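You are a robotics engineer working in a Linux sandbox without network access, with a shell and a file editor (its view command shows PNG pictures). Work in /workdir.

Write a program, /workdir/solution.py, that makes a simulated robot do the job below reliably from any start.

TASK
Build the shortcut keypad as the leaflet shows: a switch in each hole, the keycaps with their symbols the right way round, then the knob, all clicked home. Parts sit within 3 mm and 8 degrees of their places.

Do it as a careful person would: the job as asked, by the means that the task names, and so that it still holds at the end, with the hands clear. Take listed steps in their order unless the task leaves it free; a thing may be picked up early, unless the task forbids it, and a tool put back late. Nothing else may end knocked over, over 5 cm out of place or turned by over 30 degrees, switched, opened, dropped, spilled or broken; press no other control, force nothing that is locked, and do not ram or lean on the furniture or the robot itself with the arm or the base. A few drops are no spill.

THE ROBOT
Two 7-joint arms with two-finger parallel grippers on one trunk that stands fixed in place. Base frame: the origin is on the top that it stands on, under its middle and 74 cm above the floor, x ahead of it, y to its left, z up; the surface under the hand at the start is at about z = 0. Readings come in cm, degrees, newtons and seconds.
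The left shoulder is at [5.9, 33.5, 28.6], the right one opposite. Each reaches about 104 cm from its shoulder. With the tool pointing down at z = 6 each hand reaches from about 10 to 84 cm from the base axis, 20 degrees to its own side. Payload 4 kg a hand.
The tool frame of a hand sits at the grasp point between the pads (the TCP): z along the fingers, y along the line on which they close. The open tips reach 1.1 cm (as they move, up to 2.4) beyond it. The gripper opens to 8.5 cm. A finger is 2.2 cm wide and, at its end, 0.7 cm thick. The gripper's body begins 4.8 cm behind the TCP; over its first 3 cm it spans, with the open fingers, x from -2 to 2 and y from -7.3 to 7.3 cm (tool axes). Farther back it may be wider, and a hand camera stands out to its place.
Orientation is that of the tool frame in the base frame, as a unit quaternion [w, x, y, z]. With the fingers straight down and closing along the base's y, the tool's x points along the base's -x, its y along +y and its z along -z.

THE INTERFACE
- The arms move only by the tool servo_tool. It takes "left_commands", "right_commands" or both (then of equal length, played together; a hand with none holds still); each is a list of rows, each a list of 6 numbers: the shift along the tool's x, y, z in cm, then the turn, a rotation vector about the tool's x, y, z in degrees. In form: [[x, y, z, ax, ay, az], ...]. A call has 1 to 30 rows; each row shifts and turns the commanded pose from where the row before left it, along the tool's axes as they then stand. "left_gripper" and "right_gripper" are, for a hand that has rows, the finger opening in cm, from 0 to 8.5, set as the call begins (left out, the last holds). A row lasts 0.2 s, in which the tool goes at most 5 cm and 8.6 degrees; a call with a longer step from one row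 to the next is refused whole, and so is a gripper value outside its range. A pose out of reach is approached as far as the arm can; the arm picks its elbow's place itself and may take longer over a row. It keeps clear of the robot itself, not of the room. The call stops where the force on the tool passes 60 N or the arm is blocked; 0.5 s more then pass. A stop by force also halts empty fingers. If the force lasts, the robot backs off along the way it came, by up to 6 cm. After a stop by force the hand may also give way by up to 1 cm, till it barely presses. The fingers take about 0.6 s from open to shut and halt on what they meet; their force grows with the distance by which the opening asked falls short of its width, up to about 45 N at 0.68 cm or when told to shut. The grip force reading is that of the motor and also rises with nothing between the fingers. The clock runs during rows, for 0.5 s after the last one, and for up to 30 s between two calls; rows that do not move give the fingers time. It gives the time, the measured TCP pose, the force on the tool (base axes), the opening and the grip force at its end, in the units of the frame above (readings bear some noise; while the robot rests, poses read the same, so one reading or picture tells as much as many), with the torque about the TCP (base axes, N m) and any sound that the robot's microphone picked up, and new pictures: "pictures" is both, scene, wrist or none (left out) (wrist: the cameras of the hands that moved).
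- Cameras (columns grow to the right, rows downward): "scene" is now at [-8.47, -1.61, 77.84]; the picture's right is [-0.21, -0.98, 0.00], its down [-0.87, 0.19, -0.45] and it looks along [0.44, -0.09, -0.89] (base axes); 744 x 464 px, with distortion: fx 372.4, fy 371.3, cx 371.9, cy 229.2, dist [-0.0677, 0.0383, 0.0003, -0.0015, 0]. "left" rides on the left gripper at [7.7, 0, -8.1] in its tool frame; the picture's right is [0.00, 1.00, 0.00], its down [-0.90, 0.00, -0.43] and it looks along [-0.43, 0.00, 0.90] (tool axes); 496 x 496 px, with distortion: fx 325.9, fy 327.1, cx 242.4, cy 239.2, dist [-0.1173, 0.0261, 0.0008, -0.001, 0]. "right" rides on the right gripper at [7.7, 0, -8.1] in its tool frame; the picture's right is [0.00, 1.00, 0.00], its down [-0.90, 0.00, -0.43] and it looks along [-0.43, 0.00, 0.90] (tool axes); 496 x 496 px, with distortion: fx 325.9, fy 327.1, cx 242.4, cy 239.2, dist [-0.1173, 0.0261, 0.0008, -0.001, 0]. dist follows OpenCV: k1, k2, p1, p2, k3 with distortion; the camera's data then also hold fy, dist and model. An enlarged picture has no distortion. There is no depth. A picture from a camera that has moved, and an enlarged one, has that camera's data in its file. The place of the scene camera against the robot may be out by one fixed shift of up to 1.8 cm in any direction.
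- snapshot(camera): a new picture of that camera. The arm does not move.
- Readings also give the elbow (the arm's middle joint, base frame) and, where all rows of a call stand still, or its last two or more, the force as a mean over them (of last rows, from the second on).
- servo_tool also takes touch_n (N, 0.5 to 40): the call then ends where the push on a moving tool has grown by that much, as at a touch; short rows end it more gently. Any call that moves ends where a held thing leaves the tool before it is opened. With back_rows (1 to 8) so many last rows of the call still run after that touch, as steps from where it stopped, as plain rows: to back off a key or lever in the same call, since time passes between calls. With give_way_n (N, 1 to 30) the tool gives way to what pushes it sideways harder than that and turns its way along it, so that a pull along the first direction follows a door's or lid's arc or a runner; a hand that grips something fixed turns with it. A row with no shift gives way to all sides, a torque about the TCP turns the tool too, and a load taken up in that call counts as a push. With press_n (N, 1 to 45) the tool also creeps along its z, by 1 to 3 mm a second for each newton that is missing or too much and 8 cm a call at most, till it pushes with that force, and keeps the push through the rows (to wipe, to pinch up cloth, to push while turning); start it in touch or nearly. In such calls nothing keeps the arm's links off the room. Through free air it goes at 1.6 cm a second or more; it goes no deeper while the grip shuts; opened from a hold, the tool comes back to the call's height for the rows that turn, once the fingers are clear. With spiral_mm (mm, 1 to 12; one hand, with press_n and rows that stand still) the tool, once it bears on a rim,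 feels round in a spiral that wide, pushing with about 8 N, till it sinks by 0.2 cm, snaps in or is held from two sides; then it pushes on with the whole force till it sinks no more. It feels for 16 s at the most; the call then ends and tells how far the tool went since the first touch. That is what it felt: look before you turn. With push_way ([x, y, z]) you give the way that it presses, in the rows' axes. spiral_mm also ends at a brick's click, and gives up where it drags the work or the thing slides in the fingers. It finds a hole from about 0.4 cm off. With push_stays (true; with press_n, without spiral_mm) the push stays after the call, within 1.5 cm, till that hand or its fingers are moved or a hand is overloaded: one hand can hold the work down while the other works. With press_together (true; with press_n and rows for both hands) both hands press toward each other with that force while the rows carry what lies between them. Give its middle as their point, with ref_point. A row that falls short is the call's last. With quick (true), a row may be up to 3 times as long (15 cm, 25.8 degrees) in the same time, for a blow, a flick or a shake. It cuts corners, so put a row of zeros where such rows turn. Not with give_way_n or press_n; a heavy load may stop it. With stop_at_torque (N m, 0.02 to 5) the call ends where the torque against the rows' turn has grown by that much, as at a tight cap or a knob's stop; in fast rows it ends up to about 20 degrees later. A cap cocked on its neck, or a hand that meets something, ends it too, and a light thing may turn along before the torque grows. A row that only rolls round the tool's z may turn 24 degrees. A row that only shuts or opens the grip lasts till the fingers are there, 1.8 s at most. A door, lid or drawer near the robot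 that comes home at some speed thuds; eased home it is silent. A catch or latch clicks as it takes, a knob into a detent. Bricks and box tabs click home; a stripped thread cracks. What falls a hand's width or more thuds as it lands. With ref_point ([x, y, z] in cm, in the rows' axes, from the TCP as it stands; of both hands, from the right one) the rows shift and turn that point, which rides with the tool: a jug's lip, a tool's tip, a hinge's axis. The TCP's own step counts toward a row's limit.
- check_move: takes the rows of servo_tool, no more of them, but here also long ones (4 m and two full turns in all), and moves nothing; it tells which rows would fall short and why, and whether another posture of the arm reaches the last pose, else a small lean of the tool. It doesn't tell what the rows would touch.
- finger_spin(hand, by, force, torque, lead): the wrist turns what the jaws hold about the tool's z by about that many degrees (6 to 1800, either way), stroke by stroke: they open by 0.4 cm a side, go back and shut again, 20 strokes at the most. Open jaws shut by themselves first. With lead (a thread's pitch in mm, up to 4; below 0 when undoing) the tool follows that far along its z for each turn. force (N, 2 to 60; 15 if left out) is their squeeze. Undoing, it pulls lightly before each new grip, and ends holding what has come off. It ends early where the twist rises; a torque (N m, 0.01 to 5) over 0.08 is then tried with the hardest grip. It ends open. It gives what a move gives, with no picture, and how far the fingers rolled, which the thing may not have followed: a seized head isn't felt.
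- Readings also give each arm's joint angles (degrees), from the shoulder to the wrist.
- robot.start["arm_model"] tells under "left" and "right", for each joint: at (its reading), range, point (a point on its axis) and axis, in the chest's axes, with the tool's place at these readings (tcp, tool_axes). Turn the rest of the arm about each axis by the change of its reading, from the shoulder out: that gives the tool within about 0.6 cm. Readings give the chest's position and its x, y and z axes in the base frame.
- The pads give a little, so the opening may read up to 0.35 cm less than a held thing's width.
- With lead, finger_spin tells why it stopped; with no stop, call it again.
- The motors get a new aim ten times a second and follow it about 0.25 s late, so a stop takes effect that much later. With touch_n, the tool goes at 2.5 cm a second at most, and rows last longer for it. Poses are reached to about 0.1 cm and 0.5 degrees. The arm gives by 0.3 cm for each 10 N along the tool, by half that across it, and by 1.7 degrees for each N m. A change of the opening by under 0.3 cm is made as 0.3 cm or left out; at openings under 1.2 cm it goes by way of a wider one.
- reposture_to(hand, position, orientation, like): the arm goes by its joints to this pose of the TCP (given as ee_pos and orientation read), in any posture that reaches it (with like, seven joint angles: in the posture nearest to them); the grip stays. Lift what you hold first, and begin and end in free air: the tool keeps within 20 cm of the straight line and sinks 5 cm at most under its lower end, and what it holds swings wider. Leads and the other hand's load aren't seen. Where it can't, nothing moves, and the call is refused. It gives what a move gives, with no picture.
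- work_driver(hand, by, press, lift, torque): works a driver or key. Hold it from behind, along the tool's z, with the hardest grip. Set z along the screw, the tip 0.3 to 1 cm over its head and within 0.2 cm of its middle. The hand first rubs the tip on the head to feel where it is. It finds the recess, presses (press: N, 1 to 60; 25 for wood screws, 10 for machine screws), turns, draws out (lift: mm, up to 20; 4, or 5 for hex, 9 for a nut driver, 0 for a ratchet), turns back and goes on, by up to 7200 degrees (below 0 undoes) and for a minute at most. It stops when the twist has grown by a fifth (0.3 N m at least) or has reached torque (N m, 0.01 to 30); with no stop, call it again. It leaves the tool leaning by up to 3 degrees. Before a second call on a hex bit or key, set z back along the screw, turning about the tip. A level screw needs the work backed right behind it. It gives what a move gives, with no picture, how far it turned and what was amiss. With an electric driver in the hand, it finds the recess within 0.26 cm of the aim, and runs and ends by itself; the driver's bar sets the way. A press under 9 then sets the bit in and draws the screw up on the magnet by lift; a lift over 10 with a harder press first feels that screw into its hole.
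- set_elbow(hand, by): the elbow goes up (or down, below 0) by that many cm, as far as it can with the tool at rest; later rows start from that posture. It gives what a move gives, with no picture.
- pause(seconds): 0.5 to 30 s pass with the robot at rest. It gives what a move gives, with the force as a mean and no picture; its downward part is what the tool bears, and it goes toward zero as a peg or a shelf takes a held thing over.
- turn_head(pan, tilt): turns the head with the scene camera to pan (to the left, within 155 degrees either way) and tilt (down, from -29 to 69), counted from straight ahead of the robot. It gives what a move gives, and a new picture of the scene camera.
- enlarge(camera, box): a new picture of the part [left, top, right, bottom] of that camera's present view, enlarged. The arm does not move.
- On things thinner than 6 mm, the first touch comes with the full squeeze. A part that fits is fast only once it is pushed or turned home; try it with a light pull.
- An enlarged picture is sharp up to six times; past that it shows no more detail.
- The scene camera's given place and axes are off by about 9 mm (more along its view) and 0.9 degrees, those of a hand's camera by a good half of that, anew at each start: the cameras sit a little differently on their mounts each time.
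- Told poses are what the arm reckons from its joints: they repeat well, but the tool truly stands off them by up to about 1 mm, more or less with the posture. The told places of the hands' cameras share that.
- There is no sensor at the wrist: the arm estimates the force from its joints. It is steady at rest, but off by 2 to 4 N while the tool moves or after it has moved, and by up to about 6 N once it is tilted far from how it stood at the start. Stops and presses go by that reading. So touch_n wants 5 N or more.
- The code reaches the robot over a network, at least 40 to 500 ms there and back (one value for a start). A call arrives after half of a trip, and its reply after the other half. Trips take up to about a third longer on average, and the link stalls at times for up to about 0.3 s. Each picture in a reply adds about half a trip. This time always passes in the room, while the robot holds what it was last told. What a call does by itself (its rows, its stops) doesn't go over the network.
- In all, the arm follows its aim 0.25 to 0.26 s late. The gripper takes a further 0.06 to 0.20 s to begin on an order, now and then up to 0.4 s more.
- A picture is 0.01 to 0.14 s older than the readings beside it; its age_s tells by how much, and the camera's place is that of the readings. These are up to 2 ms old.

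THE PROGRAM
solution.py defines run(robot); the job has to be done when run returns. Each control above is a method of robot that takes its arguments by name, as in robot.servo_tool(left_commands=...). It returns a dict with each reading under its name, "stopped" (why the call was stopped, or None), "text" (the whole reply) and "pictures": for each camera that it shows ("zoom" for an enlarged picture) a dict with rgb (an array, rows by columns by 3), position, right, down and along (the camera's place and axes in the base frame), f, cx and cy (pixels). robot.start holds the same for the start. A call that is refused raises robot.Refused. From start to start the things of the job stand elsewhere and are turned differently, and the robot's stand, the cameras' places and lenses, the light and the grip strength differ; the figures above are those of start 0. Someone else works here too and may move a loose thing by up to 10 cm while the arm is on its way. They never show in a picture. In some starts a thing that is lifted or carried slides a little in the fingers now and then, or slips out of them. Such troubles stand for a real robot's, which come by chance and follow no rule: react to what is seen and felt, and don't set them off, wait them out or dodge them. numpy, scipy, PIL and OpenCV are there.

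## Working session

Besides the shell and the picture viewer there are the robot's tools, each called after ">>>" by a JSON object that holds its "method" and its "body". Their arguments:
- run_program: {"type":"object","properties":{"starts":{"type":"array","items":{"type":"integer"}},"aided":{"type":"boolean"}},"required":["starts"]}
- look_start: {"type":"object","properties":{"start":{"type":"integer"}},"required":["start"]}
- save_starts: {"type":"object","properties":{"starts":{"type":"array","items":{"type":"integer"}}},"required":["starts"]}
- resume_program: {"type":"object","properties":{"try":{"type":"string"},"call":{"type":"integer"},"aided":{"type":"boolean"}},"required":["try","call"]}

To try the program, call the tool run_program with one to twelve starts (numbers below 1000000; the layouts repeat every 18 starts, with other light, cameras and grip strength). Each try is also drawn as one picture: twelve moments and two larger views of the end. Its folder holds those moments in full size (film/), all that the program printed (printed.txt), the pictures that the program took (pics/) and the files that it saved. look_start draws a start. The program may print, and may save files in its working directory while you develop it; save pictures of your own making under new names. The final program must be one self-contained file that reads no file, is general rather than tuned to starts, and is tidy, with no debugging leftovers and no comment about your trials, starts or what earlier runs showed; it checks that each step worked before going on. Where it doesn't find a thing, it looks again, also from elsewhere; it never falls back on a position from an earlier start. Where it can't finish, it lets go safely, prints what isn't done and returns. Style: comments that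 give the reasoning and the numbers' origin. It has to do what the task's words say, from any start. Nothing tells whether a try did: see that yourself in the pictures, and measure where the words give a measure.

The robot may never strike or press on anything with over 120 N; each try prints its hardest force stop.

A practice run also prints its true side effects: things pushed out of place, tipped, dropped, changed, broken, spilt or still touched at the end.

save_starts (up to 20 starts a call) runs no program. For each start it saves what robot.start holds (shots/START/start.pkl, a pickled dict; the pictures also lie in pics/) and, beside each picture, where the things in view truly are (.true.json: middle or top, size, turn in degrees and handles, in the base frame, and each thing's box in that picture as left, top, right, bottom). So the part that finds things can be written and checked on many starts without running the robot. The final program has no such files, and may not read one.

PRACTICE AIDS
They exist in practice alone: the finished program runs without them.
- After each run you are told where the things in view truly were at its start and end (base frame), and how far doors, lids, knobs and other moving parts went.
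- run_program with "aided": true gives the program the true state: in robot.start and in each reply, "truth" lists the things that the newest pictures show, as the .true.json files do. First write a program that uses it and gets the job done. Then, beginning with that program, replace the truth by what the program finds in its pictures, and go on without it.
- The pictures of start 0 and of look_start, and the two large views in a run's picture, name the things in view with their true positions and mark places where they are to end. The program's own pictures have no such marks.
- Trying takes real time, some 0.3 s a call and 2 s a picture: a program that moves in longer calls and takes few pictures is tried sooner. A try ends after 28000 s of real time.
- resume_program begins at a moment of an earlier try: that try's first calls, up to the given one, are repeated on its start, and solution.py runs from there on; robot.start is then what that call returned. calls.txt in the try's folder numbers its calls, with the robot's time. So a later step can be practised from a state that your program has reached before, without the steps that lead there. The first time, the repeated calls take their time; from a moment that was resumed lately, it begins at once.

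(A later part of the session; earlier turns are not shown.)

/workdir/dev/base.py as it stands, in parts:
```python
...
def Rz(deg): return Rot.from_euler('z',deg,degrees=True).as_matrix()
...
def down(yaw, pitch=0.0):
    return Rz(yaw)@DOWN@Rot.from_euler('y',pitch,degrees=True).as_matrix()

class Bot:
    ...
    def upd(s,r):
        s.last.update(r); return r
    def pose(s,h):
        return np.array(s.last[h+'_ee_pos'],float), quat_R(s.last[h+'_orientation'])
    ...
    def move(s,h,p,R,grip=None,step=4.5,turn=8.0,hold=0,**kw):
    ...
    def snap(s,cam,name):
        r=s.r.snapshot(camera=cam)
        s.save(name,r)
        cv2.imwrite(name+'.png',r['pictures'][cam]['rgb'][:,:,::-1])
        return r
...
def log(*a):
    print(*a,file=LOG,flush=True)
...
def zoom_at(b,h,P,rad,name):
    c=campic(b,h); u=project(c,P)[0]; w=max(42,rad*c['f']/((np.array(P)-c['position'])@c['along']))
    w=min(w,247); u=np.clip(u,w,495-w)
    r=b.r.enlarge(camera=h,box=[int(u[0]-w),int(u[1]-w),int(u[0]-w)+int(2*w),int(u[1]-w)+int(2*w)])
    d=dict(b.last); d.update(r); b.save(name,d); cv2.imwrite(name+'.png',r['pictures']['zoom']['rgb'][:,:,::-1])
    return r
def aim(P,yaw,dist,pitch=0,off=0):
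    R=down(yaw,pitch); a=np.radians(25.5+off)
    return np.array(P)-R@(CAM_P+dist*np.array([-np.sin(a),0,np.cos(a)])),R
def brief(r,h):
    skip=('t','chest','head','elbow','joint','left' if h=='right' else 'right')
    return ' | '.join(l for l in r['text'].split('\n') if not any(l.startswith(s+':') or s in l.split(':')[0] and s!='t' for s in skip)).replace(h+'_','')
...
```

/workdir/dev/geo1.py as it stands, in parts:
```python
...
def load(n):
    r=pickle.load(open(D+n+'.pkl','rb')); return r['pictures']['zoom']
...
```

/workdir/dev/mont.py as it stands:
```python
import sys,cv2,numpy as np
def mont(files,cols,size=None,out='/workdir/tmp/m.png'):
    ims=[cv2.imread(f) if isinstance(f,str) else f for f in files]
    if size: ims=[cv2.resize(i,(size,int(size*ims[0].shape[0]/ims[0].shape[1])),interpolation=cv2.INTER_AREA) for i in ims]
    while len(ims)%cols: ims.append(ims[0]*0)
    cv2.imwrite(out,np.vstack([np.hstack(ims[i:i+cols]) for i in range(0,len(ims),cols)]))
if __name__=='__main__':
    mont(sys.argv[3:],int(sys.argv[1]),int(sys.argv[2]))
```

```bash
cd /workdir; d=$(ls -d runs/* | tail -1); cut -c1-1100 $d/log.txt | sed "s/'truth'.*//"
```

```text
   err a [ 0.01 -0.04 -0.1 ] [0.17 0.19 0.13]
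   err a [-0.08 -0.03  0.05] [0.14 0.08 0.02]
   err a [-0.03  0.06  0.04] [ 0.02 -0.36  0.02]
   err a [ 0.05 -0.07 -0.05] [-0.27  0.31  0.02]
step [0.1, 0, 0] [ 0.084 -0.014 -0.01 ]
step [0.1, 0, 0] [0.138 0.059 0.001]
step [-0.1, 0, 0] [0. 0. 0.]
step [-0.1, 0, 0] [-0.18  -0.012  0.019]
step [0, 0.05, 0] [0.014 0.004 0.01 ]
step [0, 0.05, 0] [ 0.028  0.088 -0.009]
step [0, -0.05, 0] [-0.046 -0.1    0.019]
step [0, 0, 0.05] [ 0.005  0.009 -0.01 ]
step [0, 0, 0] [0. 0. 0.]
step [0, 0, 0] [0. 0. 0.]
{'touch_n': 6} 24.8 stopped in row 10 (right hand): the force on the tool changed by as much as was asked; the commanded pose now lies on the row's line, as far along as the tool got ee_pos: [30.04, -17.99, 2.4] | orientation: [0.0, 0.255, 0.967, -0.001] | force: [-0.7, 0.4, 1.5] | wrist_torque: [0.1, -0.11, 0.04] | finger_gap: 0.0 | grip_force: 36.4 | stopped in row 10 (right hand): the force on the tool changed by as much as was asked; the commanded pose now lies on the row's line, as far along as the tool got
{} 26.0 None ee_pos: [30.05, -17.98, 2.4] | orientation: [0.001, 0.255, 0.967, -0.001] | force: [-0.7, 0.5, 1.0] | mean force: [-0.75, 0.43, 1.2] | wrist_torque: [0.07, -0.1, 0.01] | finger_gap: 0.0 | grip_force: 36.3
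{'touch_n': 6} 30.4 stopped in row 10 (right hand): the force on the tool changed by as much as was asked; the commanded pose now lies on the row's line, as far along as the tool got ee_pos: [29.98, -17.99, 2.43] | orientation: [0.0, 0.26, 0.966, -0.001] | force: [0.1, 1.1, 1.1] | wrist_torque: [-0.04, -0.05, 0.04] | finger_gap: 1.47 | grip_force: 0.1 | stopped in row 10 (right hand): the force on the tool changed by as much as was asked; the commanded pose now lies on the row's line, as far along as the tool got
{} 31.6 None ee_pos: [29.98, -17.98, 2.44] | orientation: [0.001, 0.259, 0.966, -0.001] | force: [0.0, 1.2, 1.0] | mean force: [0.07, 1.11, 0.97] | wrist_torque: [-0.03, -0.07, 0.05] | finger_gap: 1.47 | grip_force: 0.1
{'touch_n': 6} 35.9 stopped in row 10 (right hand): the force on the tool changed by as much as was asked; the commanded pose now lies on the row's line, as far along as the tool got ee_pos: [29.99, -18.02, 2.42] | orientation: [0.001, 0.259, 0.966, -0.001] | force: [-0.2, 0.3, 1.4] | wrist_torque: [0.01, -0.15, -0.08] | finger_gap: 2.0 | grip_force: 0.0 | stopped in row 10 (right hand): the force on the tool changed by as much as was asked; the commanded pose now lies on the row's line, as far along as the tool got
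{} 37.1 None ee_pos: [29.99, -18.01, 2.42] | orientation: [0.001, 0.259, 0.966, -0.001] | force: [-0.1, 0.4, 1.2] | mean force: [-0.17, 0.35, 1.23] | wrist_torque: [0.0, -0.16, -0.08] | finger_gap: 2.0 | grip_force: 0.1
{'touch_n': 6} 41.6 stopped in row 11 (right hand): the force on the tool changed by as much as was asked; the commanded pose now lies on the row's line, as far along as the tool got ee_pos: [30.0, -18.01, 2.38] | orientation: [0.0, 0.26, 0.966, 0.003] | force: [0.7, 2.3, 1.2] | wrist_torque: [-0.28, 0.02, -0.03] | finger_gap: 2.59 | grip_force: 0.2 | stopped in row 11 (right hand): the force on the tool changed by as much as was asked; the commanded pose now lies on the row's line, as far along as the tool got
{} 42.9 None ee_pos: [30.0, -18.01, 2.38] | orientation: [0.0, 0.259, 0.966, 0.004] | force: [0.4, 2.2, 0.9] | mean force: [0.45, 2.2, 0.85] | wrist_torque: [-0.25, 0.04, -0.04] | finger_gap: 2.59 | grip_force: 0.1
{'touch_n': 6} 47.2 stopped in row 10 (right hand): the force on the tool changed by as much as was asked; the commanded pose now lies on the row's line, as far along as the tool got ee_pos: [29.97, -17.99, 2.32] | orientation: [-0.002, 0.262, 0.965, -0.001] | force: [0.8, 1.5, 0.8] | wrist_torque: [-0.1, 0.06, 0.02] | finger_gap: 3.47 | grip_force: 0.1 | stopped in row 10 (right hand): the force on the tool changed by as much as was asked; the commanded pose now lies on the row's line, as far along as the tool got
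{} 48.5 None ee_pos: [29.97, -17.99, 2.32] | orientation: [-0.002, 0.262, 0.965, -0.001] | force: [0.9, 1.5, 0.7] | mean force: [0.88, 1.5, 0.67] | wrist_torque: [-0.09, 0.04, -0.01] | finger_gap: 3.47 | grip_force: 0.0
{'stopped': None, 'text': 'right hand would fall short: row 2, 3 (row 2: joint 4 at its end (1 is at the shoulder); short by 4.9 cm and 0.0 degrees; no clear posture reaches the last pose from here; it does with the tool turned by [8.0, -29.0, 0.0] degrees about the base axes)', 'right hand would fall short': 'row 2, 3 (row 2: joint 4 at its end (1 is at the shoulder); short by 4.9 cm and 0.0 degrees; no clear posture reaches the last pose from here; it does with the tool turned by [8.0, -29.0, 0.0] degrees about the base axes)', 
{'stopped': None, 'text': 'right hand would fall short: row 2 (row 2: joint 6, 7 at its end (1 is at the shoulder); short by 0.1 cm and 57.0 degrees; another posture of the arm reaches the last pose)', 'right hand would fall short': 'row 2 (row 2: joint 6, 7 at its end (1 is at the shoulder); short by 0.1 cm and 57.0 degrees; another posture of the arm reaches the last pose)', 
{'stopped': None, 'text': 'every row is in reach', 'every row is in reach': '', 
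{'stopped': None, 'text': 'every row is in reach', 'every row is in reach': '', 
```

```bash
cd /workdir; cat >> dev/base.py <<'EOF'
Z=[0.0]*6
class Arm:
    def __init__(s,b,h):
        s.b=b; s.h=h; s.cmd=b.pose(h)
    def sv(s,rows,say=True,**kw):
        h=s.h
        if 'g' in kw: kw[h+'_gripper']=kw.pop('g')
        r=s.b.upd(s.b.r.servo_tool(**{h+'_commands':rows},**kw))
        if say: log(kw,r['t'],brief(r,h))
        if r['stopped'] or 'press_n' in kw: s.cmd=s.b.pose(h)
        else:
            p,R=s.cmd
            for w in rows: p=p+R@w[:3]; R=R@Rot.from_rotvec(np.radians(w[3:])).as_matrix()
            s.cmd=(p,R)
        return r
    def go(s,p,R,step=4.5,turn=8,hold=1,say=False,**kw):
        rows=s.b.rows(s.h,p,R,step,turn,frm=s.cmd)+[Z]*hold
        for i in range(0,len(rows),30): r=s.sv(rows[i:i+30],say=say,**kw)
        q,Q=s.b.pose(s.h); log('   err',(q-p).round(3),np.degrees(Rot.from_matrix(Q@R.T).as_rotvec()).round(2))
        return r
    def trim(s,p,R,dz=0):
        q,Q=s.b.pose(s.h); cp,cR=s.cmd
        p=np.array(p)+[0,0,dz]
        s.sv(s.b.rows(s.h,cp+p-q,R@Q.T@cR,frm=s.cmd)+[Z],say=False)
        q,Q=s.b.pose(s.h); log('   trim',(q-p).round(3),np.degrees(Rot.from_matrix(Q@R.T).as_rotvec()).round(2))
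EOF
cat dev/base.py > solution.py; cat >> solution.py <<'EOF'
K=np.array([23.69,.807,1.684]); KY=93.329
def run(robot):
    b=Bot(robot); h='right'
    b.move('left',[30,50,40],down(20))
    a=Arm(b,h)
    def job(name,P,yaw,zg,slot,zc,g,off=(0,0)):
        log('=====',name)
        R=down(yaw); P=np.array([*P,0.082+zg+2.34])
        a.go(P+[0,0,4],R,g=3.0); a.go(P,R,step=1)
        a.sv([Z]*4,g=g)
        a.go(P+[0,0,4],R,step=2,say=True)
        p,Q=b.pose(h); zoom_at(b,h,p+Q@[0,0,2.0],2.2,name+'_held')
        R=down(KY-180); T=K+Rz(KY)@[slot[0]+off[0],slot[1]+off[1],0]+[0,0,zc+zg+2.34]
        a.go([T[0],T[1],P[2]+4],R); a.go(T+[0,0,.4],R,step=1); a.trim(T+[0,0,.4],R,-.2)
        b.snap(h,name+'_full')
        p,Q=b.pose(h); zoom_at(b,h,p+Q@[0,0,2.4],2.4,name+'_over')
        log('first contact at',T[2])
        a.sv([[0,0,.1,0,0,0]]*14,touch_n=6)
        for f in (10,20,30,40):
            r=a.sv([Z]*6,press_n=f)
            if 'click' in r['text']: break
        p,Q=b.pose(h); zoom_at(b,h,p+Q@[0,0,2.4],2.4,name+'_in')
        a.sv([Z]*4,g=2.4)
        a.go(p+[0,0,4],R,step=1)
        zoom_at(b,h,T-[0,0,2.4],2.4,name+'_after')
    job('sw',(24.492,13.191),-40.95,.63,(0,1.7),0,0)
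    job('cap',(33.019,-10.202),.909,.1,(0,1.7),1.03-.2,0)
    job('knob',(40.858,2.574),-10,.6,(5.3,-1.7),1.3,0)
EOF
```

```text
(no output)
```

>>> {"method": "run_program", "body": {"starts": [0], "aided": true}}

```text
start 0: the program ran to its end; ended at 87 s after 58 calls; force stops 0; side effects: none; picture: runs/006_start0/film.png
truly, at the start (base frame, cm): shortcut keypad middle [23.8, 0.8, 1.5], turned 93.0 degrees; key mechanism middle [24.6, 13.2, 0.8], turned -131.0 degrees; key mechanism middle [41.3, 22.2, 0.8], turned -110.0 degrees; key mechanism middle [36.6, 8.7, 0.8], turned -99.0 degrees; key mechanism middle [30.4, 18.4, 0.8], turned 95.0 degrees; key mechanism middle [7.3, 14.6, 0.8], turned 55.0 degrees; key mechanism middle [24.6, 22.3, 0.8], turned 50.0 degrees; key mechanism middle [11.2, 15.0, 0.8], turned -124.0 degrees; key mechanism middle [39.6, 14.4, 0.8], turned -4.0 degrees; key mechanism middle [27.9, 35.8, 0.8], turned -140.0 degrees; red keycap middle [36.6, -21.2, 0.6], turned -140.0 degrees; green keycap middle [23.4, -24.2, 0.6], turned 91.0 degrees; yellow keycap middle [33.1, -10.2, 0.6], turned 1.0 degrees; black keycap middle [32.5, -0.5, 0.6], turned -78.0 degrees; blue keycap middle [37.0, 0.6, 0.6], turned -71.0 degrees; white keycap middle [48.2, -19.1, 0.6], turned 148.0 degrees
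truly, at the end (base frame, cm): shortcut keypad middle [23.4, 1.7, 1.5], turned 90.0 degrees; key mechanism middle [21.7, 1.7, 1.9], turned -180.0 degrees; key mechanism middle [41.3, 22.2, 0.8], turned -110.0 degrees; key mechanism middle [36.6, 8.7, 0.8], turned -99.0 degrees; key mechanism middle [30.4, 18.4, 0.8], turned 95.0 degrees; key mechanism middle [7.3, 14.6, 0.8], turned 55.0 degrees; key mechanism middle [24.6, 22.3, 0.8], turned 50.0 degrees; key mechanism middle [11.2, 15.0, 0.8], turned -124.0 degrees; key mechanism middle [39.6, 14.4, 0.8], turned -4.0 degrees; key mechanism middle [27.9, 35.8, 0.8], turned -140.0 degrees; red keycap middle [36.6, -21.2, 0.6], turned -140.0 degrees; green keycap middle [23.4, -24.2, 0.6], turned 91.0 degrees; yellow keycap middle [21.7, -0.1, 2.4], turned -67.0 degrees; black keycap middle [32.5, -0.5, 0.6], turned -78.0 degrees; blue keycap middle [37.0, 0.6, 0.6], turned -71.0 degrees; white keycap middle [48.2, -19.1, 0.6], turned 148.0 degrees
```

```bash
cd /workdir; d=$(ls -d runs/* | tail -1); cut -c1-520 $d/log.txt | sed "s/'truth'.*//; s/the commanded pose now lies on the row's line, as far along as the tool got//; s/wrist_torque/tq/; s/orientation: [^|]*|//"; cd $d; python3 ../../dev/mont.py 4 380 sw_held.png sw_over.png sw_in.png sw_after.png cap_held.png cap_over.png cap_in.png cap_after.png knob_held.png knob_over.png knob_full.png knob_after.png
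```

```text
===== sw
   err [-0.042  0.049 -0.042] [ 0.04  0.11 -0.16]
   err [-0.072 -0.091 -0.002] [ 0.04  0.11 -0.01]
{'right_gripper': 0} 11.0 ee_pos: [24.43, 13.1, 3.07] |  force: [-0.1, 1.1, 1.3] | mean force: [-0.04, 1.02, 1.14] | tq: [-0.14, -0.08, -0.03] | finger_gap: 1.44 | grip_force: 44.4
{} 12.2 ee_pos: [24.43, 13.11, 7.1] |  force: [-0.6, 1.5, -1.5] | tq: [-0.11, -0.04, -0.16] | finger_gap: 1.44 | grip_force: 44.7
   err [-0.062 -0.081  0.048] [ 0.04  0.11 -0.01]
   err [ 0.017 -0.058  0.028] [0.16 0.   0.16]
   err [-0.033 -0.028  0.016] [0.16 0.   0.32]
   trim [-0.033 -0.058 -0.034] [ 0.16  0.   -0.25]
first contact at 4.654
{'touch_n': 6} 19.8 ee_pos: [22.02, 0.77, 4.31] |  force: [1.8, 1.5, 0.1] | tq: [-0.18, 0.11, 0.05] | finger_gap: 1.44 | grip_force: 44.7 | stopped in row 10 (right hand): the force on the tool changed by as much as was asked; 
{'press_n': 10} 21.6 ee_pos: [22.03, 0.79, 4.28] |  force: [1.3, 0.5, 11.6] | mean force: [1.23, 0.66, 9.89] | tq: [-0.27, 0.15, 0.09] | finger_gap: 1.44 | grip_force: 44.8
{'press_n': 20} 23.4 ee_pos: [22.02, 0.75, 4.19] |  force: [0.4, -1.1, 18.9] | mean force: [0.42, -1.05, 18.5] | tq: [-0.31, 0.13, 0.06] | finger_gap: 1.44 | grip_force: 44.3 | heard: snap
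{'press_n': 30} 25.3 ee_pos: [22.02, 0.76, 4.18] |  force: [-0.5, -3.5, 30.8] | mean force: [-0.49, -3.29, 29.43] | tq: [-0.37, 0.12, 0.06] | finger_gap: 1.44 | grip_force: 45.2
{'press_n': 40} 27.1 ee_pos: [22.02, 0.77, 4.08] |  force: [-1.5, -5.6, 40.9] | mean force: [-1.25, -5.19, 38.93] | tq: [-0.4, 0.17, 0.05] | finger_gap: 1.44 | grip_force: 45.2
{'right_gripper': 2.4} 30.1 ee_pos: [21.96, 0.72, 4.07] |  force: [1.0, 2.5, -1.3] | mean force: [1.05, 2.28, -1.07] | tq: [-0.35, 0.03, 0.0] | finger_gap: 2.4 | grip_force: 0.0
   err [-0.03 -0.11 -1.65] [ 0.07  0.41 -0.25]
===== cap
   err [-0.049 -0.018 -1.722] [ 0.11  0.34 -0.11]
   err [-0.029  0.032 -0.252] [-0.11 -0.23 -0.11]
{'right_gripper': 0} 39.5 ee_pos: [33.01, -9.96, 2.42] |  force: [-3.7, 0.9, 40.9] | mean force: [-3.95, 0.53, 40.7] | tq: [-0.37, 0.22, -0.13] | finger_gap: 1.79 | grip_force: 44.5
{} 41.0 ee_pos: [32.96, -10.24, 4.83] |  force: [0.1, 0.8, -2.6] | tq: [-0.11, -0.07, -0.09] | finger_gap: 1.79 | grip_force: 45.3
   err [-0.059 -0.038 -1.692] [-0.    0.23 -0.22]
   err [-0.033 -0.008 -1.642] [-0.41  0.07 -0.25]
   err [-0.013 -0.038 -0.744] [-0.16 -0.   -0.09]
   trim [ 0.007 -0.048 -0.554] [-0.01  0.32 -0.  ]
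first contact at 4.954
{'touch_n': 6} 48.4 ee_pos: [21.97, 0.67, 4.61] |  force: [-0.2, -1.2, 0.0] | tq: [0.11, 0.01, -0.01] | finger_gap: 1.79 | grip_force: 44.5 | stopped in row 4 (right hand): the force on the tool changed by as much as was asked; 
{'press_n': 10} 50.2 ee_pos: [22.0, 0.66, 4.6] |  force: [-1.3, -3.6, 11.6] | mean force: [-0.36, -3.45, 9.79] | tq: [0.09, 0.04, -0.01] | finger_gap: 1.79 | grip_force: 44.1
{'press_n': 20} 52.1 ee_pos: [21.99, 0.66, 4.57] |  force: [-0.9, -7.4, 21.3] | mean force: [-0.58, -6.05, 19.3] | tq: [0.05, 0.07, 0.0] | finger_gap: 1.79 | grip_force: 44.6
{'press_n': 30} 53.9 ee_pos: [22.01, 0.65, 4.44] |  force: [-3.0, -5.4, 29.2] | mean force: [-2.89, -6.23, 28.39] | tq: [-0.17, 0.14, 0.01] | finger_gap: 1.79 | grip_force: 44.7
{'press_n': 40} 55.8 ee_pos: [21.89, 0.67, 4.26] |  force: [-4.4, -7.0, 39.7] | mean force: [-4.1, -7.01, 37.83] | tq: [-0.25, 0.26, -0.02] | finger_gap: 1.84 | grip_force: 45.1
{'right_gripper': 2.4} 58.1 ee_pos: [21.86, 0.74, 4.02] |  force: [-0.7, 1.2, -0.9] | mean force: [-1.06, 1.12, -0.56] | tq: [-0.08, -0.11, 0.01] | finger_gap: 2.4 | grip_force: 0.0
   err [ 0.08  0.07 -1.68] [-0.07 -0.41  0.07]
===== knob
   err [ 0.052 -0.014 -1.582] [-0.34  0.03  0.02]
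   err [ 0.092  0.156 -0.662] [-0.13 -0.22  0.02]
{'right_gripper': 0} 66.7 ee_pos: [40.98, 2.71, 2.41] |  force: [-2.2, -1.7, 20.0] | mean force: [-2.24, -1.62, 20.01] | tq: [-0.02, 0.34, -0.11] | finger_gap: 1.92 | grip_force: 44.4
{} 68.2 ee_pos: [40.94, 2.63, 5.46] |  force: [0.4, 1.0, -1.4] | tq: [-0.11, -0.06, -0.05] | finger_gap: 1.92 | grip_force: 44.4
   err [ 0.082  0.056 -1.562] [-0.48 -0.19  0.02]
   err [ 0.051  0.073 -1.632] [-0.07 -0.25 -0.  ]
   err [ 0.051  0.083 -1.004] [ 0.09 -0.24  0.07]
   trim [ 0.011 -0.047 -0.614] [-0.16 -0.17 -0.09]
first contact at 5.924
{'touch_n': 6} 75.3 ee_pos: [25.1, 6.19, 5.31] |  force: [0.2, 0.9, 0.3] | tq: [-0.13, -0.02, -0.12] | finger_gap: 1.92 | grip_force: 44.6 | stopped in row 5 (right hand): the force on the tool changed by as much as was asked; 
{'press_n': 10} 77.2 ee_pos: [25.1, 6.19, 5.31] |  force: [-1.0, -2.2, 11.4] | mean force: [-0.89, -1.9, 9.95] | tq: [-0.12, 0.04, -0.12] | finger_gap: 1.92 | grip_force: 44.9
{'press_n': 20} 79.0 ee_pos: [25.06, 6.13, 5.11] |  force: [-1.4, -3.7, 20.3] | mean force: [-1.57, -3.81, 18.19] | tq: [-0.14, 0.12, -0.07] | finger_gap: 1.92 | grip_force: 44.8
{'press_n': 30} 80.8 ee_pos: [25.08, 5.91, 4.01] |  force: [-2.2, -8.2, 26.7] | mean force: [-2.13, -6.66, 22.13] | tq: [-0.25, 0.25, -0.06] | finger_gap: 1.92 | grip_force: 44.9
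{'press_n': 40} 82.7 ee_pos: [25.09, 5.91, 4.01] |  force: [-3.5, -11.6, 39.7] | mean force: [-3.85, -11.32, 38.93] | tq: [-0.27, 0.3, -0.04] | finger_gap: 1.92 | grip_force: 44.9
{'right_gripper': 2.4} 85.0 ee_pos: [25.07, 5.92, 4.02] |  force: [0.0, 2.3, -0.7] | mean force: [-0.12, 2.25, -0.48] | tq: [-0.21, -0.05, -0.08] | finger_gap: 2.37 | grip_force: 0.2
   err [-0.02  0.24 -1.8 ] [-0.08 -0.08  0.07]
```

View /workdir/tmp/m.png

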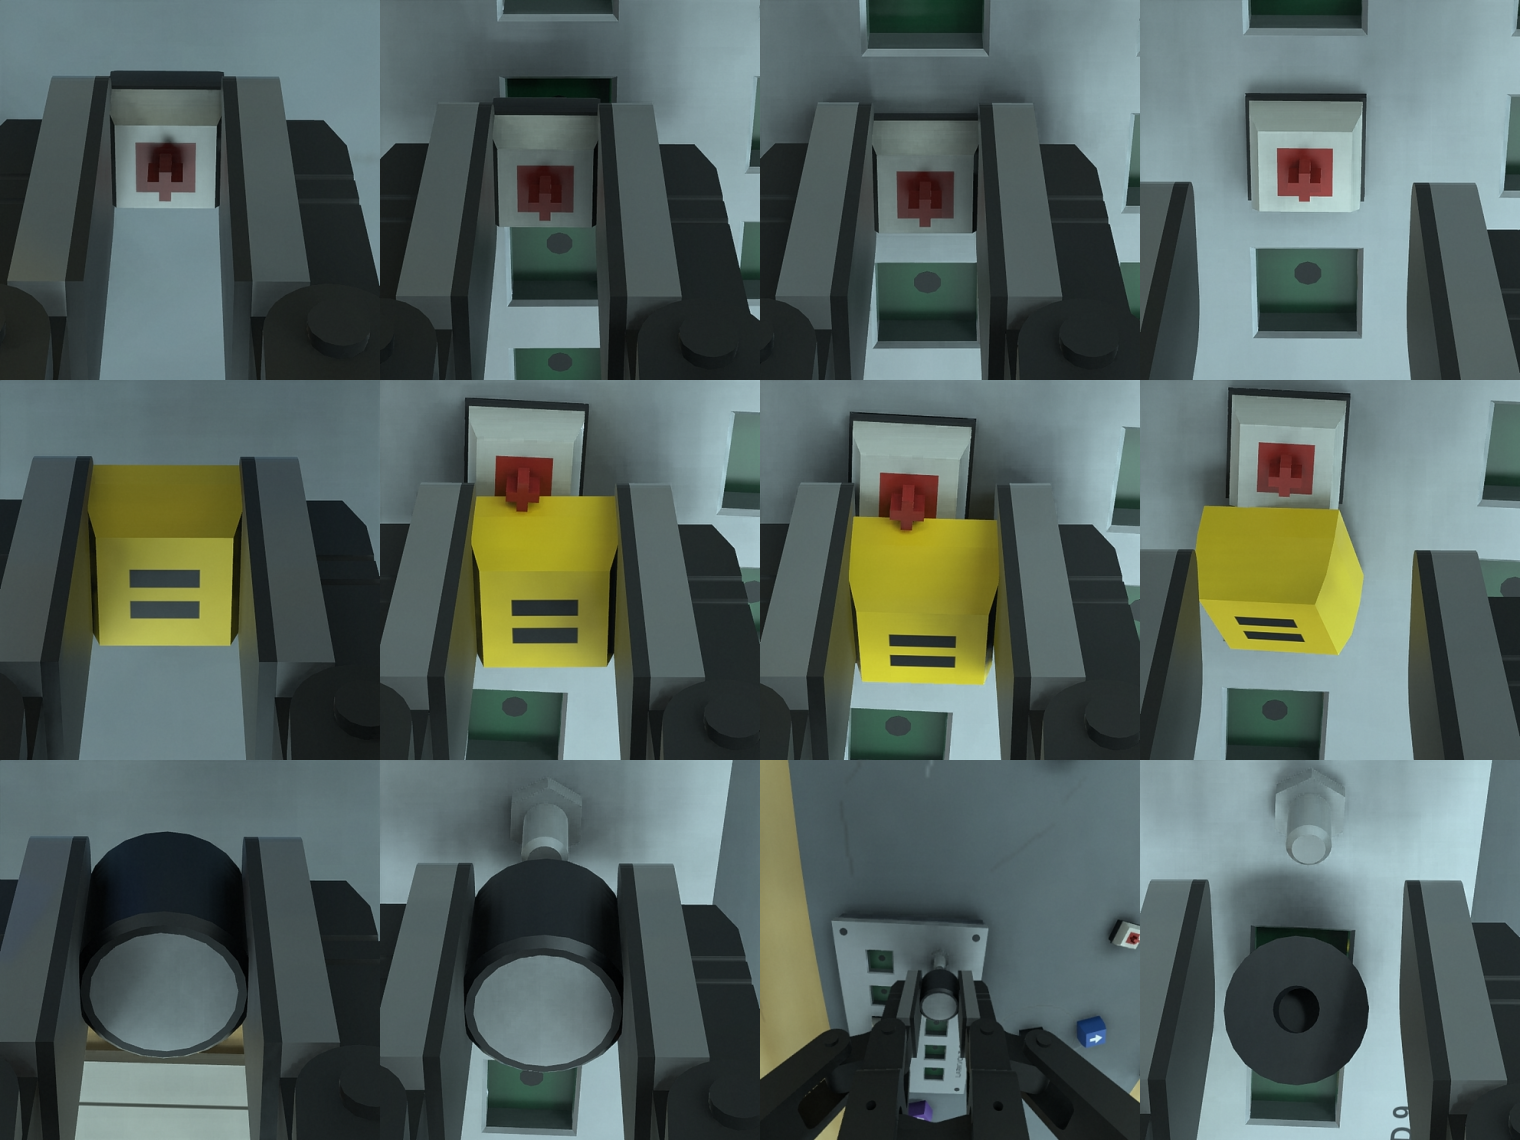

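```bash
cd /workdir; python3 - <<'EOF'
s=open('dev/base.py').read()
s=s.replace("""round(2))
        return r
    def trim""","""round(2))
        if np.linalg.norm(q-p)>.25 and again: s.cmd=(q,Q); return s.go(p,R,step,turn,hold,say,again=False)
        return r
    def trim""").replace("hold=1,say=False,**kw","hold=1,say=False,again=True,**kw")
open('dev/base.py','w').write(s)
EOF
cat dev/base.py > solution.py; cat >> solution.py <<'EOF'
K=np.array([23.69,.807,1.684]); KY=93.329
def run(robot):
    b=Bot(robot); h='right'
    b.move('left',[30,50,40],down(20))
    a=Arm(b,h)
    def job(name,P,yaw,zg,slot,zc,g,off=(0,0),forces=(10,15,20,25,30,40)):
        log('=====',name)
        R=down(yaw); P=np.array([*P,0.082+zg+2.34])
        a.go(P+[0,0,4],R,g=3.0); a.go(P,R,step=1)
        a.sv([Z]*4,g=g)
        a.go(P+[0,0,4],R,step=2,say=True)
        p,Q=b.pose(h); zoom_at(b,h,p+Q@[0,0,2.0],2.2,name+'_held')
        R=down(KY-180); T=K+Rz(KY)@[slot[0]+off[0],slot[1]+off[1],0]+[0,0,zc+zg+2.34]
        a.go([T[0],T[1],P[2]+4],R); a.go(T+[0,0,.4],R,step=1); a.trim(T+[0,0,.4],R,-.2)
        p,Q=b.pose(h); zoom_at(b,h,p+Q@[0,0,2.4],2.4,name+'_over')
        log('first contact at',T[2])
        a.sv([[0,0,.1,0,0,0]]*14,touch_n=6)
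        for f in forces:
            r=a.sv([Z]*6,press_n=f)
            if 'snap' in r['text']: break
        p,Q=b.pose(h); zoom_at(b,h,p+Q@[0,0,2.4],2.4,name+'_in')
        a.sv([Z]*2)
        a.sv([Z]*4,g=2.4)
        for i in range(3): a.sv([[0,0,-.4,0,0,0]])
        a.go(p+[0,0,4],R,step=1)
        zoom_at(b,h,T-[0,0,2.4],2.4,name+'_after')
    job('sw',(24.492,13.191),-40.95,.63,(0,1.7),0,0)
    job('cap',(33.019,-10.202),.909,.12,(0,1.7),1.03,0)
    job('knob',(40.858,2.574),-10,.6,(5.3,-1.7),1.3,0)
EOF
cat > dev/showlog.sh <<'EOF'
d=$(ls -d /workdir/runs/* | tail -1); cut -c1-620 $d/log.txt | sed "s/'truth'.*//; s/the commanded pose now lies on the row's line, as far along as the tool got//; s/wrist_torque: [^|]*|//; s/orientation: [^|]*|//; s/mean force: [^|]*|//; s/the force on the tool changed by as much as was asked/TOUCH/; s/grip_force: [0-9.]*//"
EOF
```

```text
(no output)
```

>>> {"method": "run_program", "body": {"starts": [0], "aided": true}}

```text
start 0: the program ran to its end; ended at 95 s after 67 calls; force stops 0; side effects: none; picture: runs/007_start0/film.png
truly, at the start (base frame, cm): shortcut keypad middle [23.8, 0.8, 1.5], turned 93.0 degrees; key mechanism middle [24.6, 13.2, 0.8], turned -131.0 degrees; key mechanism middle [41.3, 22.2, 0.8], turned -110.0 degrees; key mechanism middle [36.6, 8.7, 0.8], turned -99.0 degrees; key mechanism middle [30.4, 18.4, 0.8], turned 95.0 degrees; key mechanism middle [7.3, 14.6, 0.8], turned 55.0 degrees; key mechanism middle [24.6, 22.3, 0.8], turned 50.0 degrees; key mechanism middle [11.2, 15.0, 0.8], turned -124.0 degrees; key mechanism middle [39.6, 14.4, 0.8], turned -4.0 degrees; key mechanism middle [27.9, 35.8, 0.8], turned -140.0 degrees; red keycap middle [36.6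, -21.2, 0.6], turned -140.0 degrees; green keycap middle [23.4, -24.2, 0.6], turned 91.0 degrees; yellow keycap middle [33.1, -10.2, 0.6], turned 1.0 degrees; black keycap middle [32.5, -0.5, 0.6], turned -78.0 degrees; blue keycap middle [37.0, 0.6, 0.6], turned -71.0 degrees; white keycap middle [48.2, -19.1, 0.6], turned 148.0 degrees
truly, at the end (base frame, cm): shortcut keypad middle [23.8, 0.7, 1.5], turned 94.0 degrees; key mechanism middle [22.1, 0.6, 1.9], turned -176.0 degrees; key mechanism middle [41.3, 22.2, 0.8], turned -110.0 degrees; key mechanism middle [36.6, 8.7, 0.8], turned -99.0 degrees; key mechanism middle [30.4, 18.4, 0.8], turned 95.0 degrees; key mechanism middle [7.3, 14.6, 0.8], turned 55.0 degrees; key mechanism middle [24.6, 22.3, 0.8], turned 50.0 degrees; key mechanism middle [11.2, 15.0, 0.8], turned -124.0 degrees; key mechanism middle [39.6, 14.4, 0.8], turned -4.0 degrees; key mechanism middle [27.9, 35.8, 0.8], turned -140.0 degrees; red keycap middle [36.6, -21.2, 0.6], turned -140.0 degrees; green keycap middle [23.4, -24.2, 0.6], turned 91.0 degrees; yellow keycap middle [22.1, 0.6, 2.9], turned -87.0 degrees; black keycap middle [32.5, -0.5, 0.6], turned -78.0 degrees; blue keycap middle [37.0, 0.6, 0.6], turned -71.0 degrees; white keycap middle [48.2, -19.1, 0.6], turned 148.0 degrees
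```

```bash
cd /workdir; sh dev/showlog.sh; cd $(ls -d runs/* | tail -1); python3 ../../dev/mont.py 3 340 cap_over.png cap_in.png cap_after.png knob_over.png knob_in.png knob_after.png
```

```text
===== sw
   err [-0.082 -0.021 -0.092] [-0.07  0.15  0.09]
   err [-0.042 -0.061 -0.022] [-0.13  0.29  0.09]
{'right_gripper': 0} 11.0 ee_pos: [24.46, 13.13, 3.03] |  force: [0.0, 1.2, 0.9] |   finger_gap: 1.44 | 
{} 12.2 ee_pos: [24.44, 13.16, 7.09] |  force: [-0.7, 1.2, -1.3] |  finger_gap: 1.44 | 
   err [-0.052 -0.031  0.038] [-0.13  0.29  0.09]
   err [-0.013 -0.058  0.078] [-0.09  0.24 -0.  ]
   err [-0.063 -0.008 -0.044] [-0.17  0.16  0.07]
   trim [ 0.047 -0.048  0.096] [0.32 0.01 0.07]
first contact at 4.654
{'touch_n': 6} 19.6 ee_pos: [22.1, 0.73, 4.26] |  force: [-0.5, 2.8, 0.7] |  finger_gap: 1.44 |  | stopped in row 10 (right hand): TOUCH; 
{'press_n': 10} 21.4 ee_pos: [22.12, 0.76, 4.24] |  force: [-1.1, 2.1, 9.7] |   finger_gap: 1.44 | 
{'press_n': 15} 23.3 ee_pos: [22.11, 0.74, 4.13] |  force: [-1.9, 0.5, 14.8] |   finger_gap: 1.44 |  | heard: snap
{} 24.5 ee_pos: [22.11, 0.74, 4.13] |  force: [-1.8, 0.6, 14.8] |   finger_gap: 1.44 | 
{'right_gripper': 2.4} 26.6 ee_pos: [22.09, 0.69, 4.13] |  force: [-1.3, 1.5, -0.2] |   finger_gap: 2.4 | 
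{} 27.4 ee_pos: [22.08, 0.68, 3.98] |  force: [0.3, 1.1, 2.1] |  finger_gap: 2.4 | 
{} 28.2 ee_pos: [22.1, 0.72, 4.3] |  force: [0.3, 0.2, -1.6] |  finger_gap: 2.4 | 
{} 29.1 ee_pos: [22.08, 0.68, 4.69] |  force: [1.1, 1.8, -2.5] |  finger_gap: 2.4 | 
   err [-0.08 -0.08 -0.66] [ 0.09 -0.24  0.16]
   err [-0.02  0.08  0.05] [-0.4  -0.25 -0.33]
===== cap
   err [-0.069  0.022  0.138] [-0.46  0.23 -0.34]
   err [-0.019 -0.018  0.108] [-0.46  0.11 -0.45]
{'right_gripper': 0} 38.5 ee_pos: [32.98, -10.23, 2.64] |  force: [-0.6, 1.6, 0.4] |   finger_gap: 1.79 | 
{} 39.9 ee_pos: [33.0, -10.19, 6.65] |  force: [0.3, 0.5, -1.9] |  finger_gap: 1.79 | 
   err [-0.019  0.012  0.108] [-0.46  0.11 -0.45]
   err [-0.063  0.032  0.078] [-0.25  0.07 -0.33]
   err [-0.053  0.012  0.076] [-0.25  0.07 -0.25]
   trim [ 0.037  0.032 -0.024] [-0.25  0.07 -0.25]
first contact at 5.1739999999999995
{'touch_n': 6} 47.6 ee_pos: [22.07, 0.82, 5.03] |  force: [-0.7, 1.7, 0.1] |  finger_gap: 1.79 |  | stopped in row 7 (right hand): TOUCH; 
{'press_n': 10} 49.4 ee_pos: [22.1, 0.82, 5.01] |  force: [-1.3, 0.8, 11.1] |   finger_gap: 1.79 | 
{'press_n': 15} 51.2 ee_pos: [22.1, 0.82, 5.01] |  force: [-2.1, -0.2, 16.0] |   finger_gap: 1.79 | 
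{'press_n': 20} 53.1 ee_pos: [22.1, 0.83, 5.0] |  force: [-2.6, -1.2, 21.2] |   finger_gap: 1.79 | 
{'press_n': 25} 54.9 ee_pos: [22.1, 0.83, 4.98] |  force: [-3.1, -2.3, 25.9] |   finger_gap: 1.79 | 
{'press_n': 30} 56.7 ee_pos: [22.07, 0.81, 4.91] |  force: [-2.8, -4.0, 29.3] |   finger_gap: 1.79 |  | heard: snap
{} 58.0 ee_pos: [22.07, 0.81, 4.9] |  force: [-2.7, -4.2, 29.4] |   finger_gap: 1.79 | 
{'right_gripper': 2.4} 60.4 ee_pos: [22.04, 0.76, 4.91] |  force: [-0.2, 1.4, -0.2] |   finger_gap: 2.4 | 
{} 61.3 ee_pos: [22.04, 0.73, 4.0] |  force: [1.0, 0.8, 1.6] |  finger_gap: 2.4 | 
{} 62.1 ee_pos: [22.0, 0.74, 4.49] |  force: [1.2, 1.3, -0.8] |  finger_gap: 2.4 | 
{} 63.0 ee_pos: [22.02, 0.77, 4.88] |  force: [0.3, 2.4, -2.3] |  finger_gap: 2.4 | 
   err [-0.05 -0.04 -1.3 ] [ 0.07  0.25 -0.09]
   err [ 0.03 -0.03  0.06] [ 0.   -0.16  0.16]
===== knob
   err [0.022 0.016 0.038] [0.35 0.08 0.24]
   err [-0.028  0.046  0.038] [0.35 0.08 0.24]
{'right_gripper': 0} 71.9 ee_pos: [40.84, 2.62, 3.08] |  force: [1.6, 0.5, 0.1] |   finger_gap: 1.92 | 
{} 73.4 ee_pos: [40.94, 2.59, 7.08] |  force: [0.1, 1.1, -1.7] |  finger_gap: 1.92 | 
   err [0.082 0.016 0.058] [0.35 0.08 0.24]
   err [0.011 0.013 0.008] [-0.07 -0.25  0.16]
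   err [ 0.001 -0.007  0.016] [-0.07 -0.25  0.16]
   trim [ 0.051  0.013 -0.014] [-0.01  0.32  0.16]
first contact at 5.924
{'touch_n': 6} 82.3 ee_pos: [25.12, 6.25, 5.09] |  force: [-0.3, 1.7, 1.3] |  finger_gap: 1.92 |  | stopped in row 14 (right hand): TOUCH; 
{'press_n': 10} 84.1 ee_pos: [25.12, 6.26, 5.06] |  force: [-1.3, 1.2, 10.8] |   finger_gap: 1.92 | 
{'press_n': 15} 85.9 ee_pos: [25.1, 6.26, 4.99] |  force: [-1.5, -0.5, 15.6] |   finger_gap: 1.92 |  | heard: snap
{} 87.2 ee_pos: [25.1, 6.26, 4.99] |  force: [-1.6, -0.4, 15.6] |   finger_gap: 1.92 | 
{'right_gripper': 2.4} 89.2 ee_pos: [25.09, 6.25, 4.99] |  force: [-0.1, 1.5, 0.5] |   finger_gap: 2.4 | 
{} 90.2 ee_pos: [25.07, 6.16, 4.63] |  force: [0.4, 1.7, 0.2] |  finger_gap: 2.4 | 
{} 91.0 ee_pos: [25.09, 6.16, 5.04] |  force: [1.7, 2.2, -1.9] |  finger_gap: 2.4 | 
{} 91.8 ee_pos: [25.09, 6.28, 5.49] |  force: [1.7, 1.4, -2.2] |  finger_gap: 2.4 | 
   err [-0.03 -0.09 -0.73] [ 0.32  0.17 -0.09]
   err [-0.01  0.05 -0.04] [-0.32 -0.17 -0.25]
```

View /workdir/tmp/m.png

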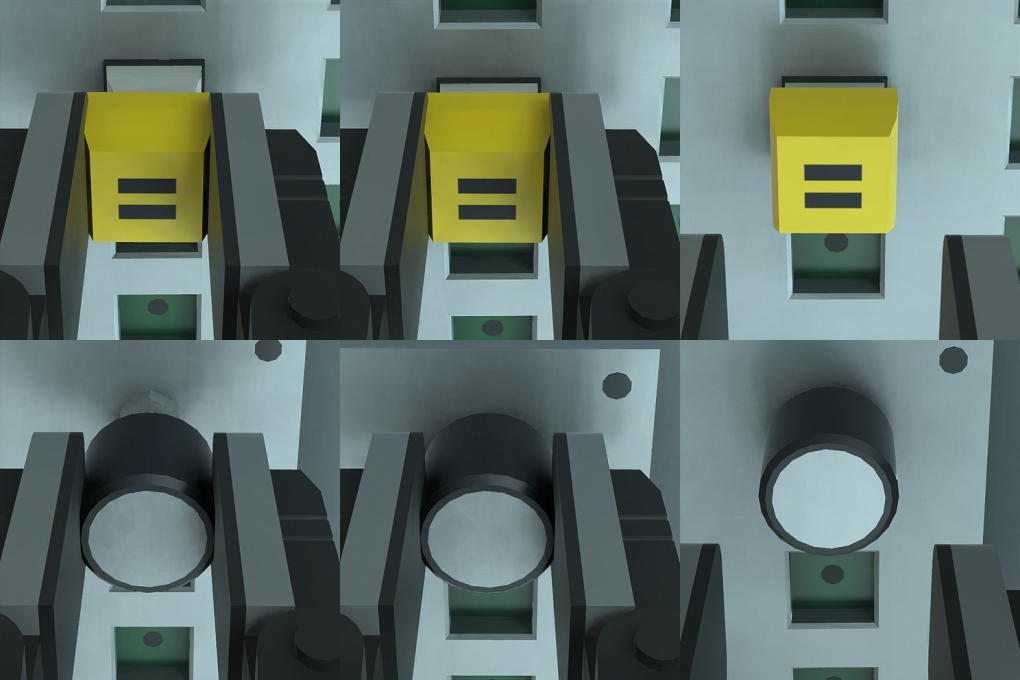

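```bash
cd /workdir; python3 - <<'EOF'
import sys; sys.path.insert(0,'dev')
from base import *
p=pickle.load(open('shots/0/start.pkl','rb'))['pictures']['scene']
def bp(u,v,z=1):
    xy=cv2.undistortPoints(np.array([[[u,v]]],float),np.array([[p['f'],0,p['cx']],[0,p['fy'],p['cy']],[0,0,1]]),p['dist'])[0,0]
    d=p['along']+xy[0]*p['right']+xy[1]*p['down']; return (p['position']+d*(z-p['position'][2])/d[2]).round(1)
for u in [(342,204),(377,249),(401,251),(368,215),(437,240)]: print(bp(*u))
EOF
cat dev/base.py > solution.py; cat >> solution.py <<'EOF'
def run(robot):
    b=Bot(robot); h='right'
    b.move('left',[30,50,40],down(20))
    a=Arm(b,h)
    caps=dict(white=(48.2,-19.1),red=(36.6,-21.2),green=(23.4,-24.2),orange=(23.0,-16.2),purple=(24.6,-10.7),yellow=(33.1,-10.2),teal=(37.2,-4.7),black=(32.5,-.5),blue=(37,.6))
    for n,xy in caps.items():
        P=[*xy,1.3]; p,R=aim(P,-20,14,15); a.go(p,R); zoom_at(b,h,P,2.0,'cap_'+n)
    for xy,yaw in [((30,-6),-40),((30,-6),-130),((30,-6),-220),((15,-10),-100),((15,10),-100),((30,27),-100),((35,14),-100),((45,-10),-100),((55,-22),-100),((30,-28),-100)]:
        a.go([*xy,7],down(yaw),g=2.4); a.go([*xy,3],down(yaw))
        r=a.sv([[0,0,.1,0,0,0]]*14,touch_n=6,say=False); log('TOUCH',xy,yaw,r['right_ee_pos'][2],r['right_force'])
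        a.go([*xy,7],down(yaw))
    for name,xy,yaw,w,hc in (('cap',(33.019,-10.202),.909-90,1.8,.9),('sw',(24.492,13.191),-130.95,1.56,.78)):
        for k in range(2):
            R=down(yaw,45); C=np.array([*xy,0.082+.15+.78]); R2=down(yaw,-45)
            p=C-R@[0,0,2.34-0.0]*1+R@[0,0,0.0]; p[2]=0.082+.15+.78+2.34*.707; p[:2]=np.array(xy)-(R@[1.1*-1*0,0,2.34-.8])[:2]
            a.go(p+[0,0,5],R,g=3); a.go(p,R,step=1); a.sv([Z]*4,g=0)
            zoom_at(b,h,[*xy,.8],2.5,f'{name}_tilt{k}')
            c=np.array([*xy,.082+(.62 if k==0 else hc)]); loc=R.T@(c-p)
            a.go(p+[0,0,4],R); p2=c-R2@loc; a.go(p2+[0,0,4],R2); a.go(p2+[0,0,1.2],R2)
            a.sv(b.rows(h,p2+[0,0,-.6],R2,step=.1,frm=a.cmd),touch_n=6); a.sv([Z]*4,g=3); a.go(p2+[0,0,6],R2)
            for j,y2 in enumerate((0,-60,90)):
                p,R=aim(c,yaw+y2,15); a.go(p,R,g=6); zoom_at(b,h,c,3,f'{name}_tipped{k}_{j}')
EOF
```

```text
[37.8 -4.1  1. ]
[24.5 -9.8  1. ]
[ 22.9 -15.    1. ]
[33.6 -9.6  1. ]
[ 23.9 -23.7   1. ]
```

>>> {"method": "run_program", "body": {"starts": [0], "aided": true}}

```text
start 0: the program ran to its end; ended at 215 s after 130 calls; force stops 1, the hardest at 82 N; side effects: none; picture: runs/008_start0/film.png
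truly, at the start (base frame, cm): shortcut keypad middle [23.8, 0.8, 1.5], turned 93.0 degrees; key mechanism middle [24.6, 13.2, 0.8], turned -131.0 degrees; key mechanism middle [41.3, 22.2, 0.8], turned -110.0 degrees; key mechanism middle [36.6, 8.7, 0.8], turned -99.0 degrees; key mechanism middle [30.4, 18.4, 0.8], turned 95.0 degrees; key mechanism middle [7.3, 14.6, 0.8], turned 55.0 degrees; key mechanism middle [24.6, 22.3, 0.8], turned 50.0 degrees; key mechanism middle [11.2, 15.0, 0.8], turned -124.0 degrees; key mechanism middle [39.6, 14.4, 0.8], turned -4.0 degrees; key mechanism middle [27.9, 35.8, 0.8], turned -140.0 degrees; red keycap middle [36.6, -21.2, 0.6], turned -140.0 degrees; green keycap middle [23.4, -24.2, 0.6], turned 91.0 degrees; yellow keycap middle [33.1, -10.2, 0.6], turned 1.0 degrees; black keycap middle [32.5, -0.5, 0.6], turned -78.0 degrees; blue keycap middle [37.0, 0.6, 0.6], turned -71.0 degrees; white keycap middle [48.2, -19.1, 0.6], turned 148.0 degrees
truly, at the end (base frame, cm):
```

```bash
cd /workdir; sh dev/showlog.sh | grep -v err; cd $(ls -d runs/* | tail -1); python3 ../../dev/mont.py 7 230 cap_[a-s]*.png cap_teal.png cap_white.png cap_yellow.png cap_tilt?.png cap_tipped*.png sw_tilt?.png sw_tipped*.png
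```

```text
TOUCH (30, -6) -40 2.41 [-1.5, 0.3, 0.7]
TOUCH (30, -6) -130 3.8 [-2.7, 0.9, 6.2]
TOUCH (30, -6) -220 2.43 [0.1, 1.6, 1.6]
TOUCH (15, -10) -100 2.39 [1.0, 1.9, 0.9]
TOUCH (15, 10) -100 2.4 [0.1, 1.5, 0.9]
TOUCH (30, 27) -100 2.39 [0.5, 2.3, 1.4]
TOUCH (35, 14) -100 2.41 [-0.8, 0.5, 0.1]
TOUCH (45, -10) -100 2.41 [-0.8, 2.2, 1.3]
TOUCH (55, -22) -100 2.4 [1.2, 1.6, 0.5]
TOUCH (30, -28) -100 2.42 [0.8, 1.1, -0.9]
{'right_gripper': 0} 94.6 ee_pos: [32.94, -11.18, 2.66] |  force: [0.3, 1.4, 1.5] |   finger_gap: 1.79 |  | stops so far: 1, the hardest at 82 N
{'touch_n': 6} 102.6 ee_pos: [32.93, -8.17, 2.49] |  force: [-1.0, 2.5, -0.5] |  finger_gap: 1.79 |  | stops so far: 1, the hardest at 82 N | stopped in row 8 (right hand): TOUCH; 
{'right_gripper': 3} 104.6 ee_pos: [32.93, -8.17, 2.49] |  force: [-1.0, 2.6, -1.0] |   finger_gap: 3.01 |  | stops so far: 1, the hardest at 82 N
{'right_gripper': 0} 122.7 ee_pos: [32.95, -11.33, 2.64] |  force: [1.6, 1.0, 0.6] |   finger_gap: 1.79 |  | stops so far: 1, the hardest at 82 N
{'touch_n': 6} 131.4 ee_pos: [32.91, -8.53, 2.51] |  force: [0.2, 1.8, -0.1] |  finger_gap: 1.79 |  | stops so far: 1, the hardest at 82 N | stopped in row 12 (right hand): TOUCH; 
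{'right_gripper': 3} 133.1 ee_pos: [32.91, -8.53, 2.51] |  force: [0.5, 1.5, -0.8] |   finger_gap: 3.01 |  | stops so far: 1, the hardest at 82 N
{'right_gripper': 0} 151.9 ee_pos: [23.77, 12.31, 2.56] |  force: [1.3, 1.5, 1.2] |   finger_gap: 1.57 |  | stops so far: 1, the hardest at 82 N
{'touch_n': 6} 166.6 ee_pos: [25.92, 14.77, 2.53] |  force: [-1.0, 1.7, 6.6] |  finger_gap: 1.57 |  | stops so far: 1, the hardest at 82 N
{'right_gripper': 3} 168.7 ee_pos: [25.91, 14.76, 2.53] |  force: [-0.7, 2.5, 0.6] |   finger_gap: 3.04 |  | stops so far: 1, the hardest at 82 N
{'right_gripper': 0} 188.8 ee_pos: [23.78, 12.28, 2.65] |  force: [1.2, 1.6, -0.3] |   finger_gap: 1.57 |  | stops so far: 1, the hardest at 82 N
{'touch_n': 6} 200.0 ee_pos: [25.62, 14.39, 2.51] |  force: [-1.4, 0.9, 4.7] |  finger_gap: 1.57 |  | stops so far: 1, the hardest at 82 N
{'right_gripper': 3} 202.1 ee_pos: [25.62, 14.38, 2.51] |  force: [-1.0, 1.6, 0.1] |   finger_gap: 3.04 |  | stops so far: 1, the hardest at 82 N
```

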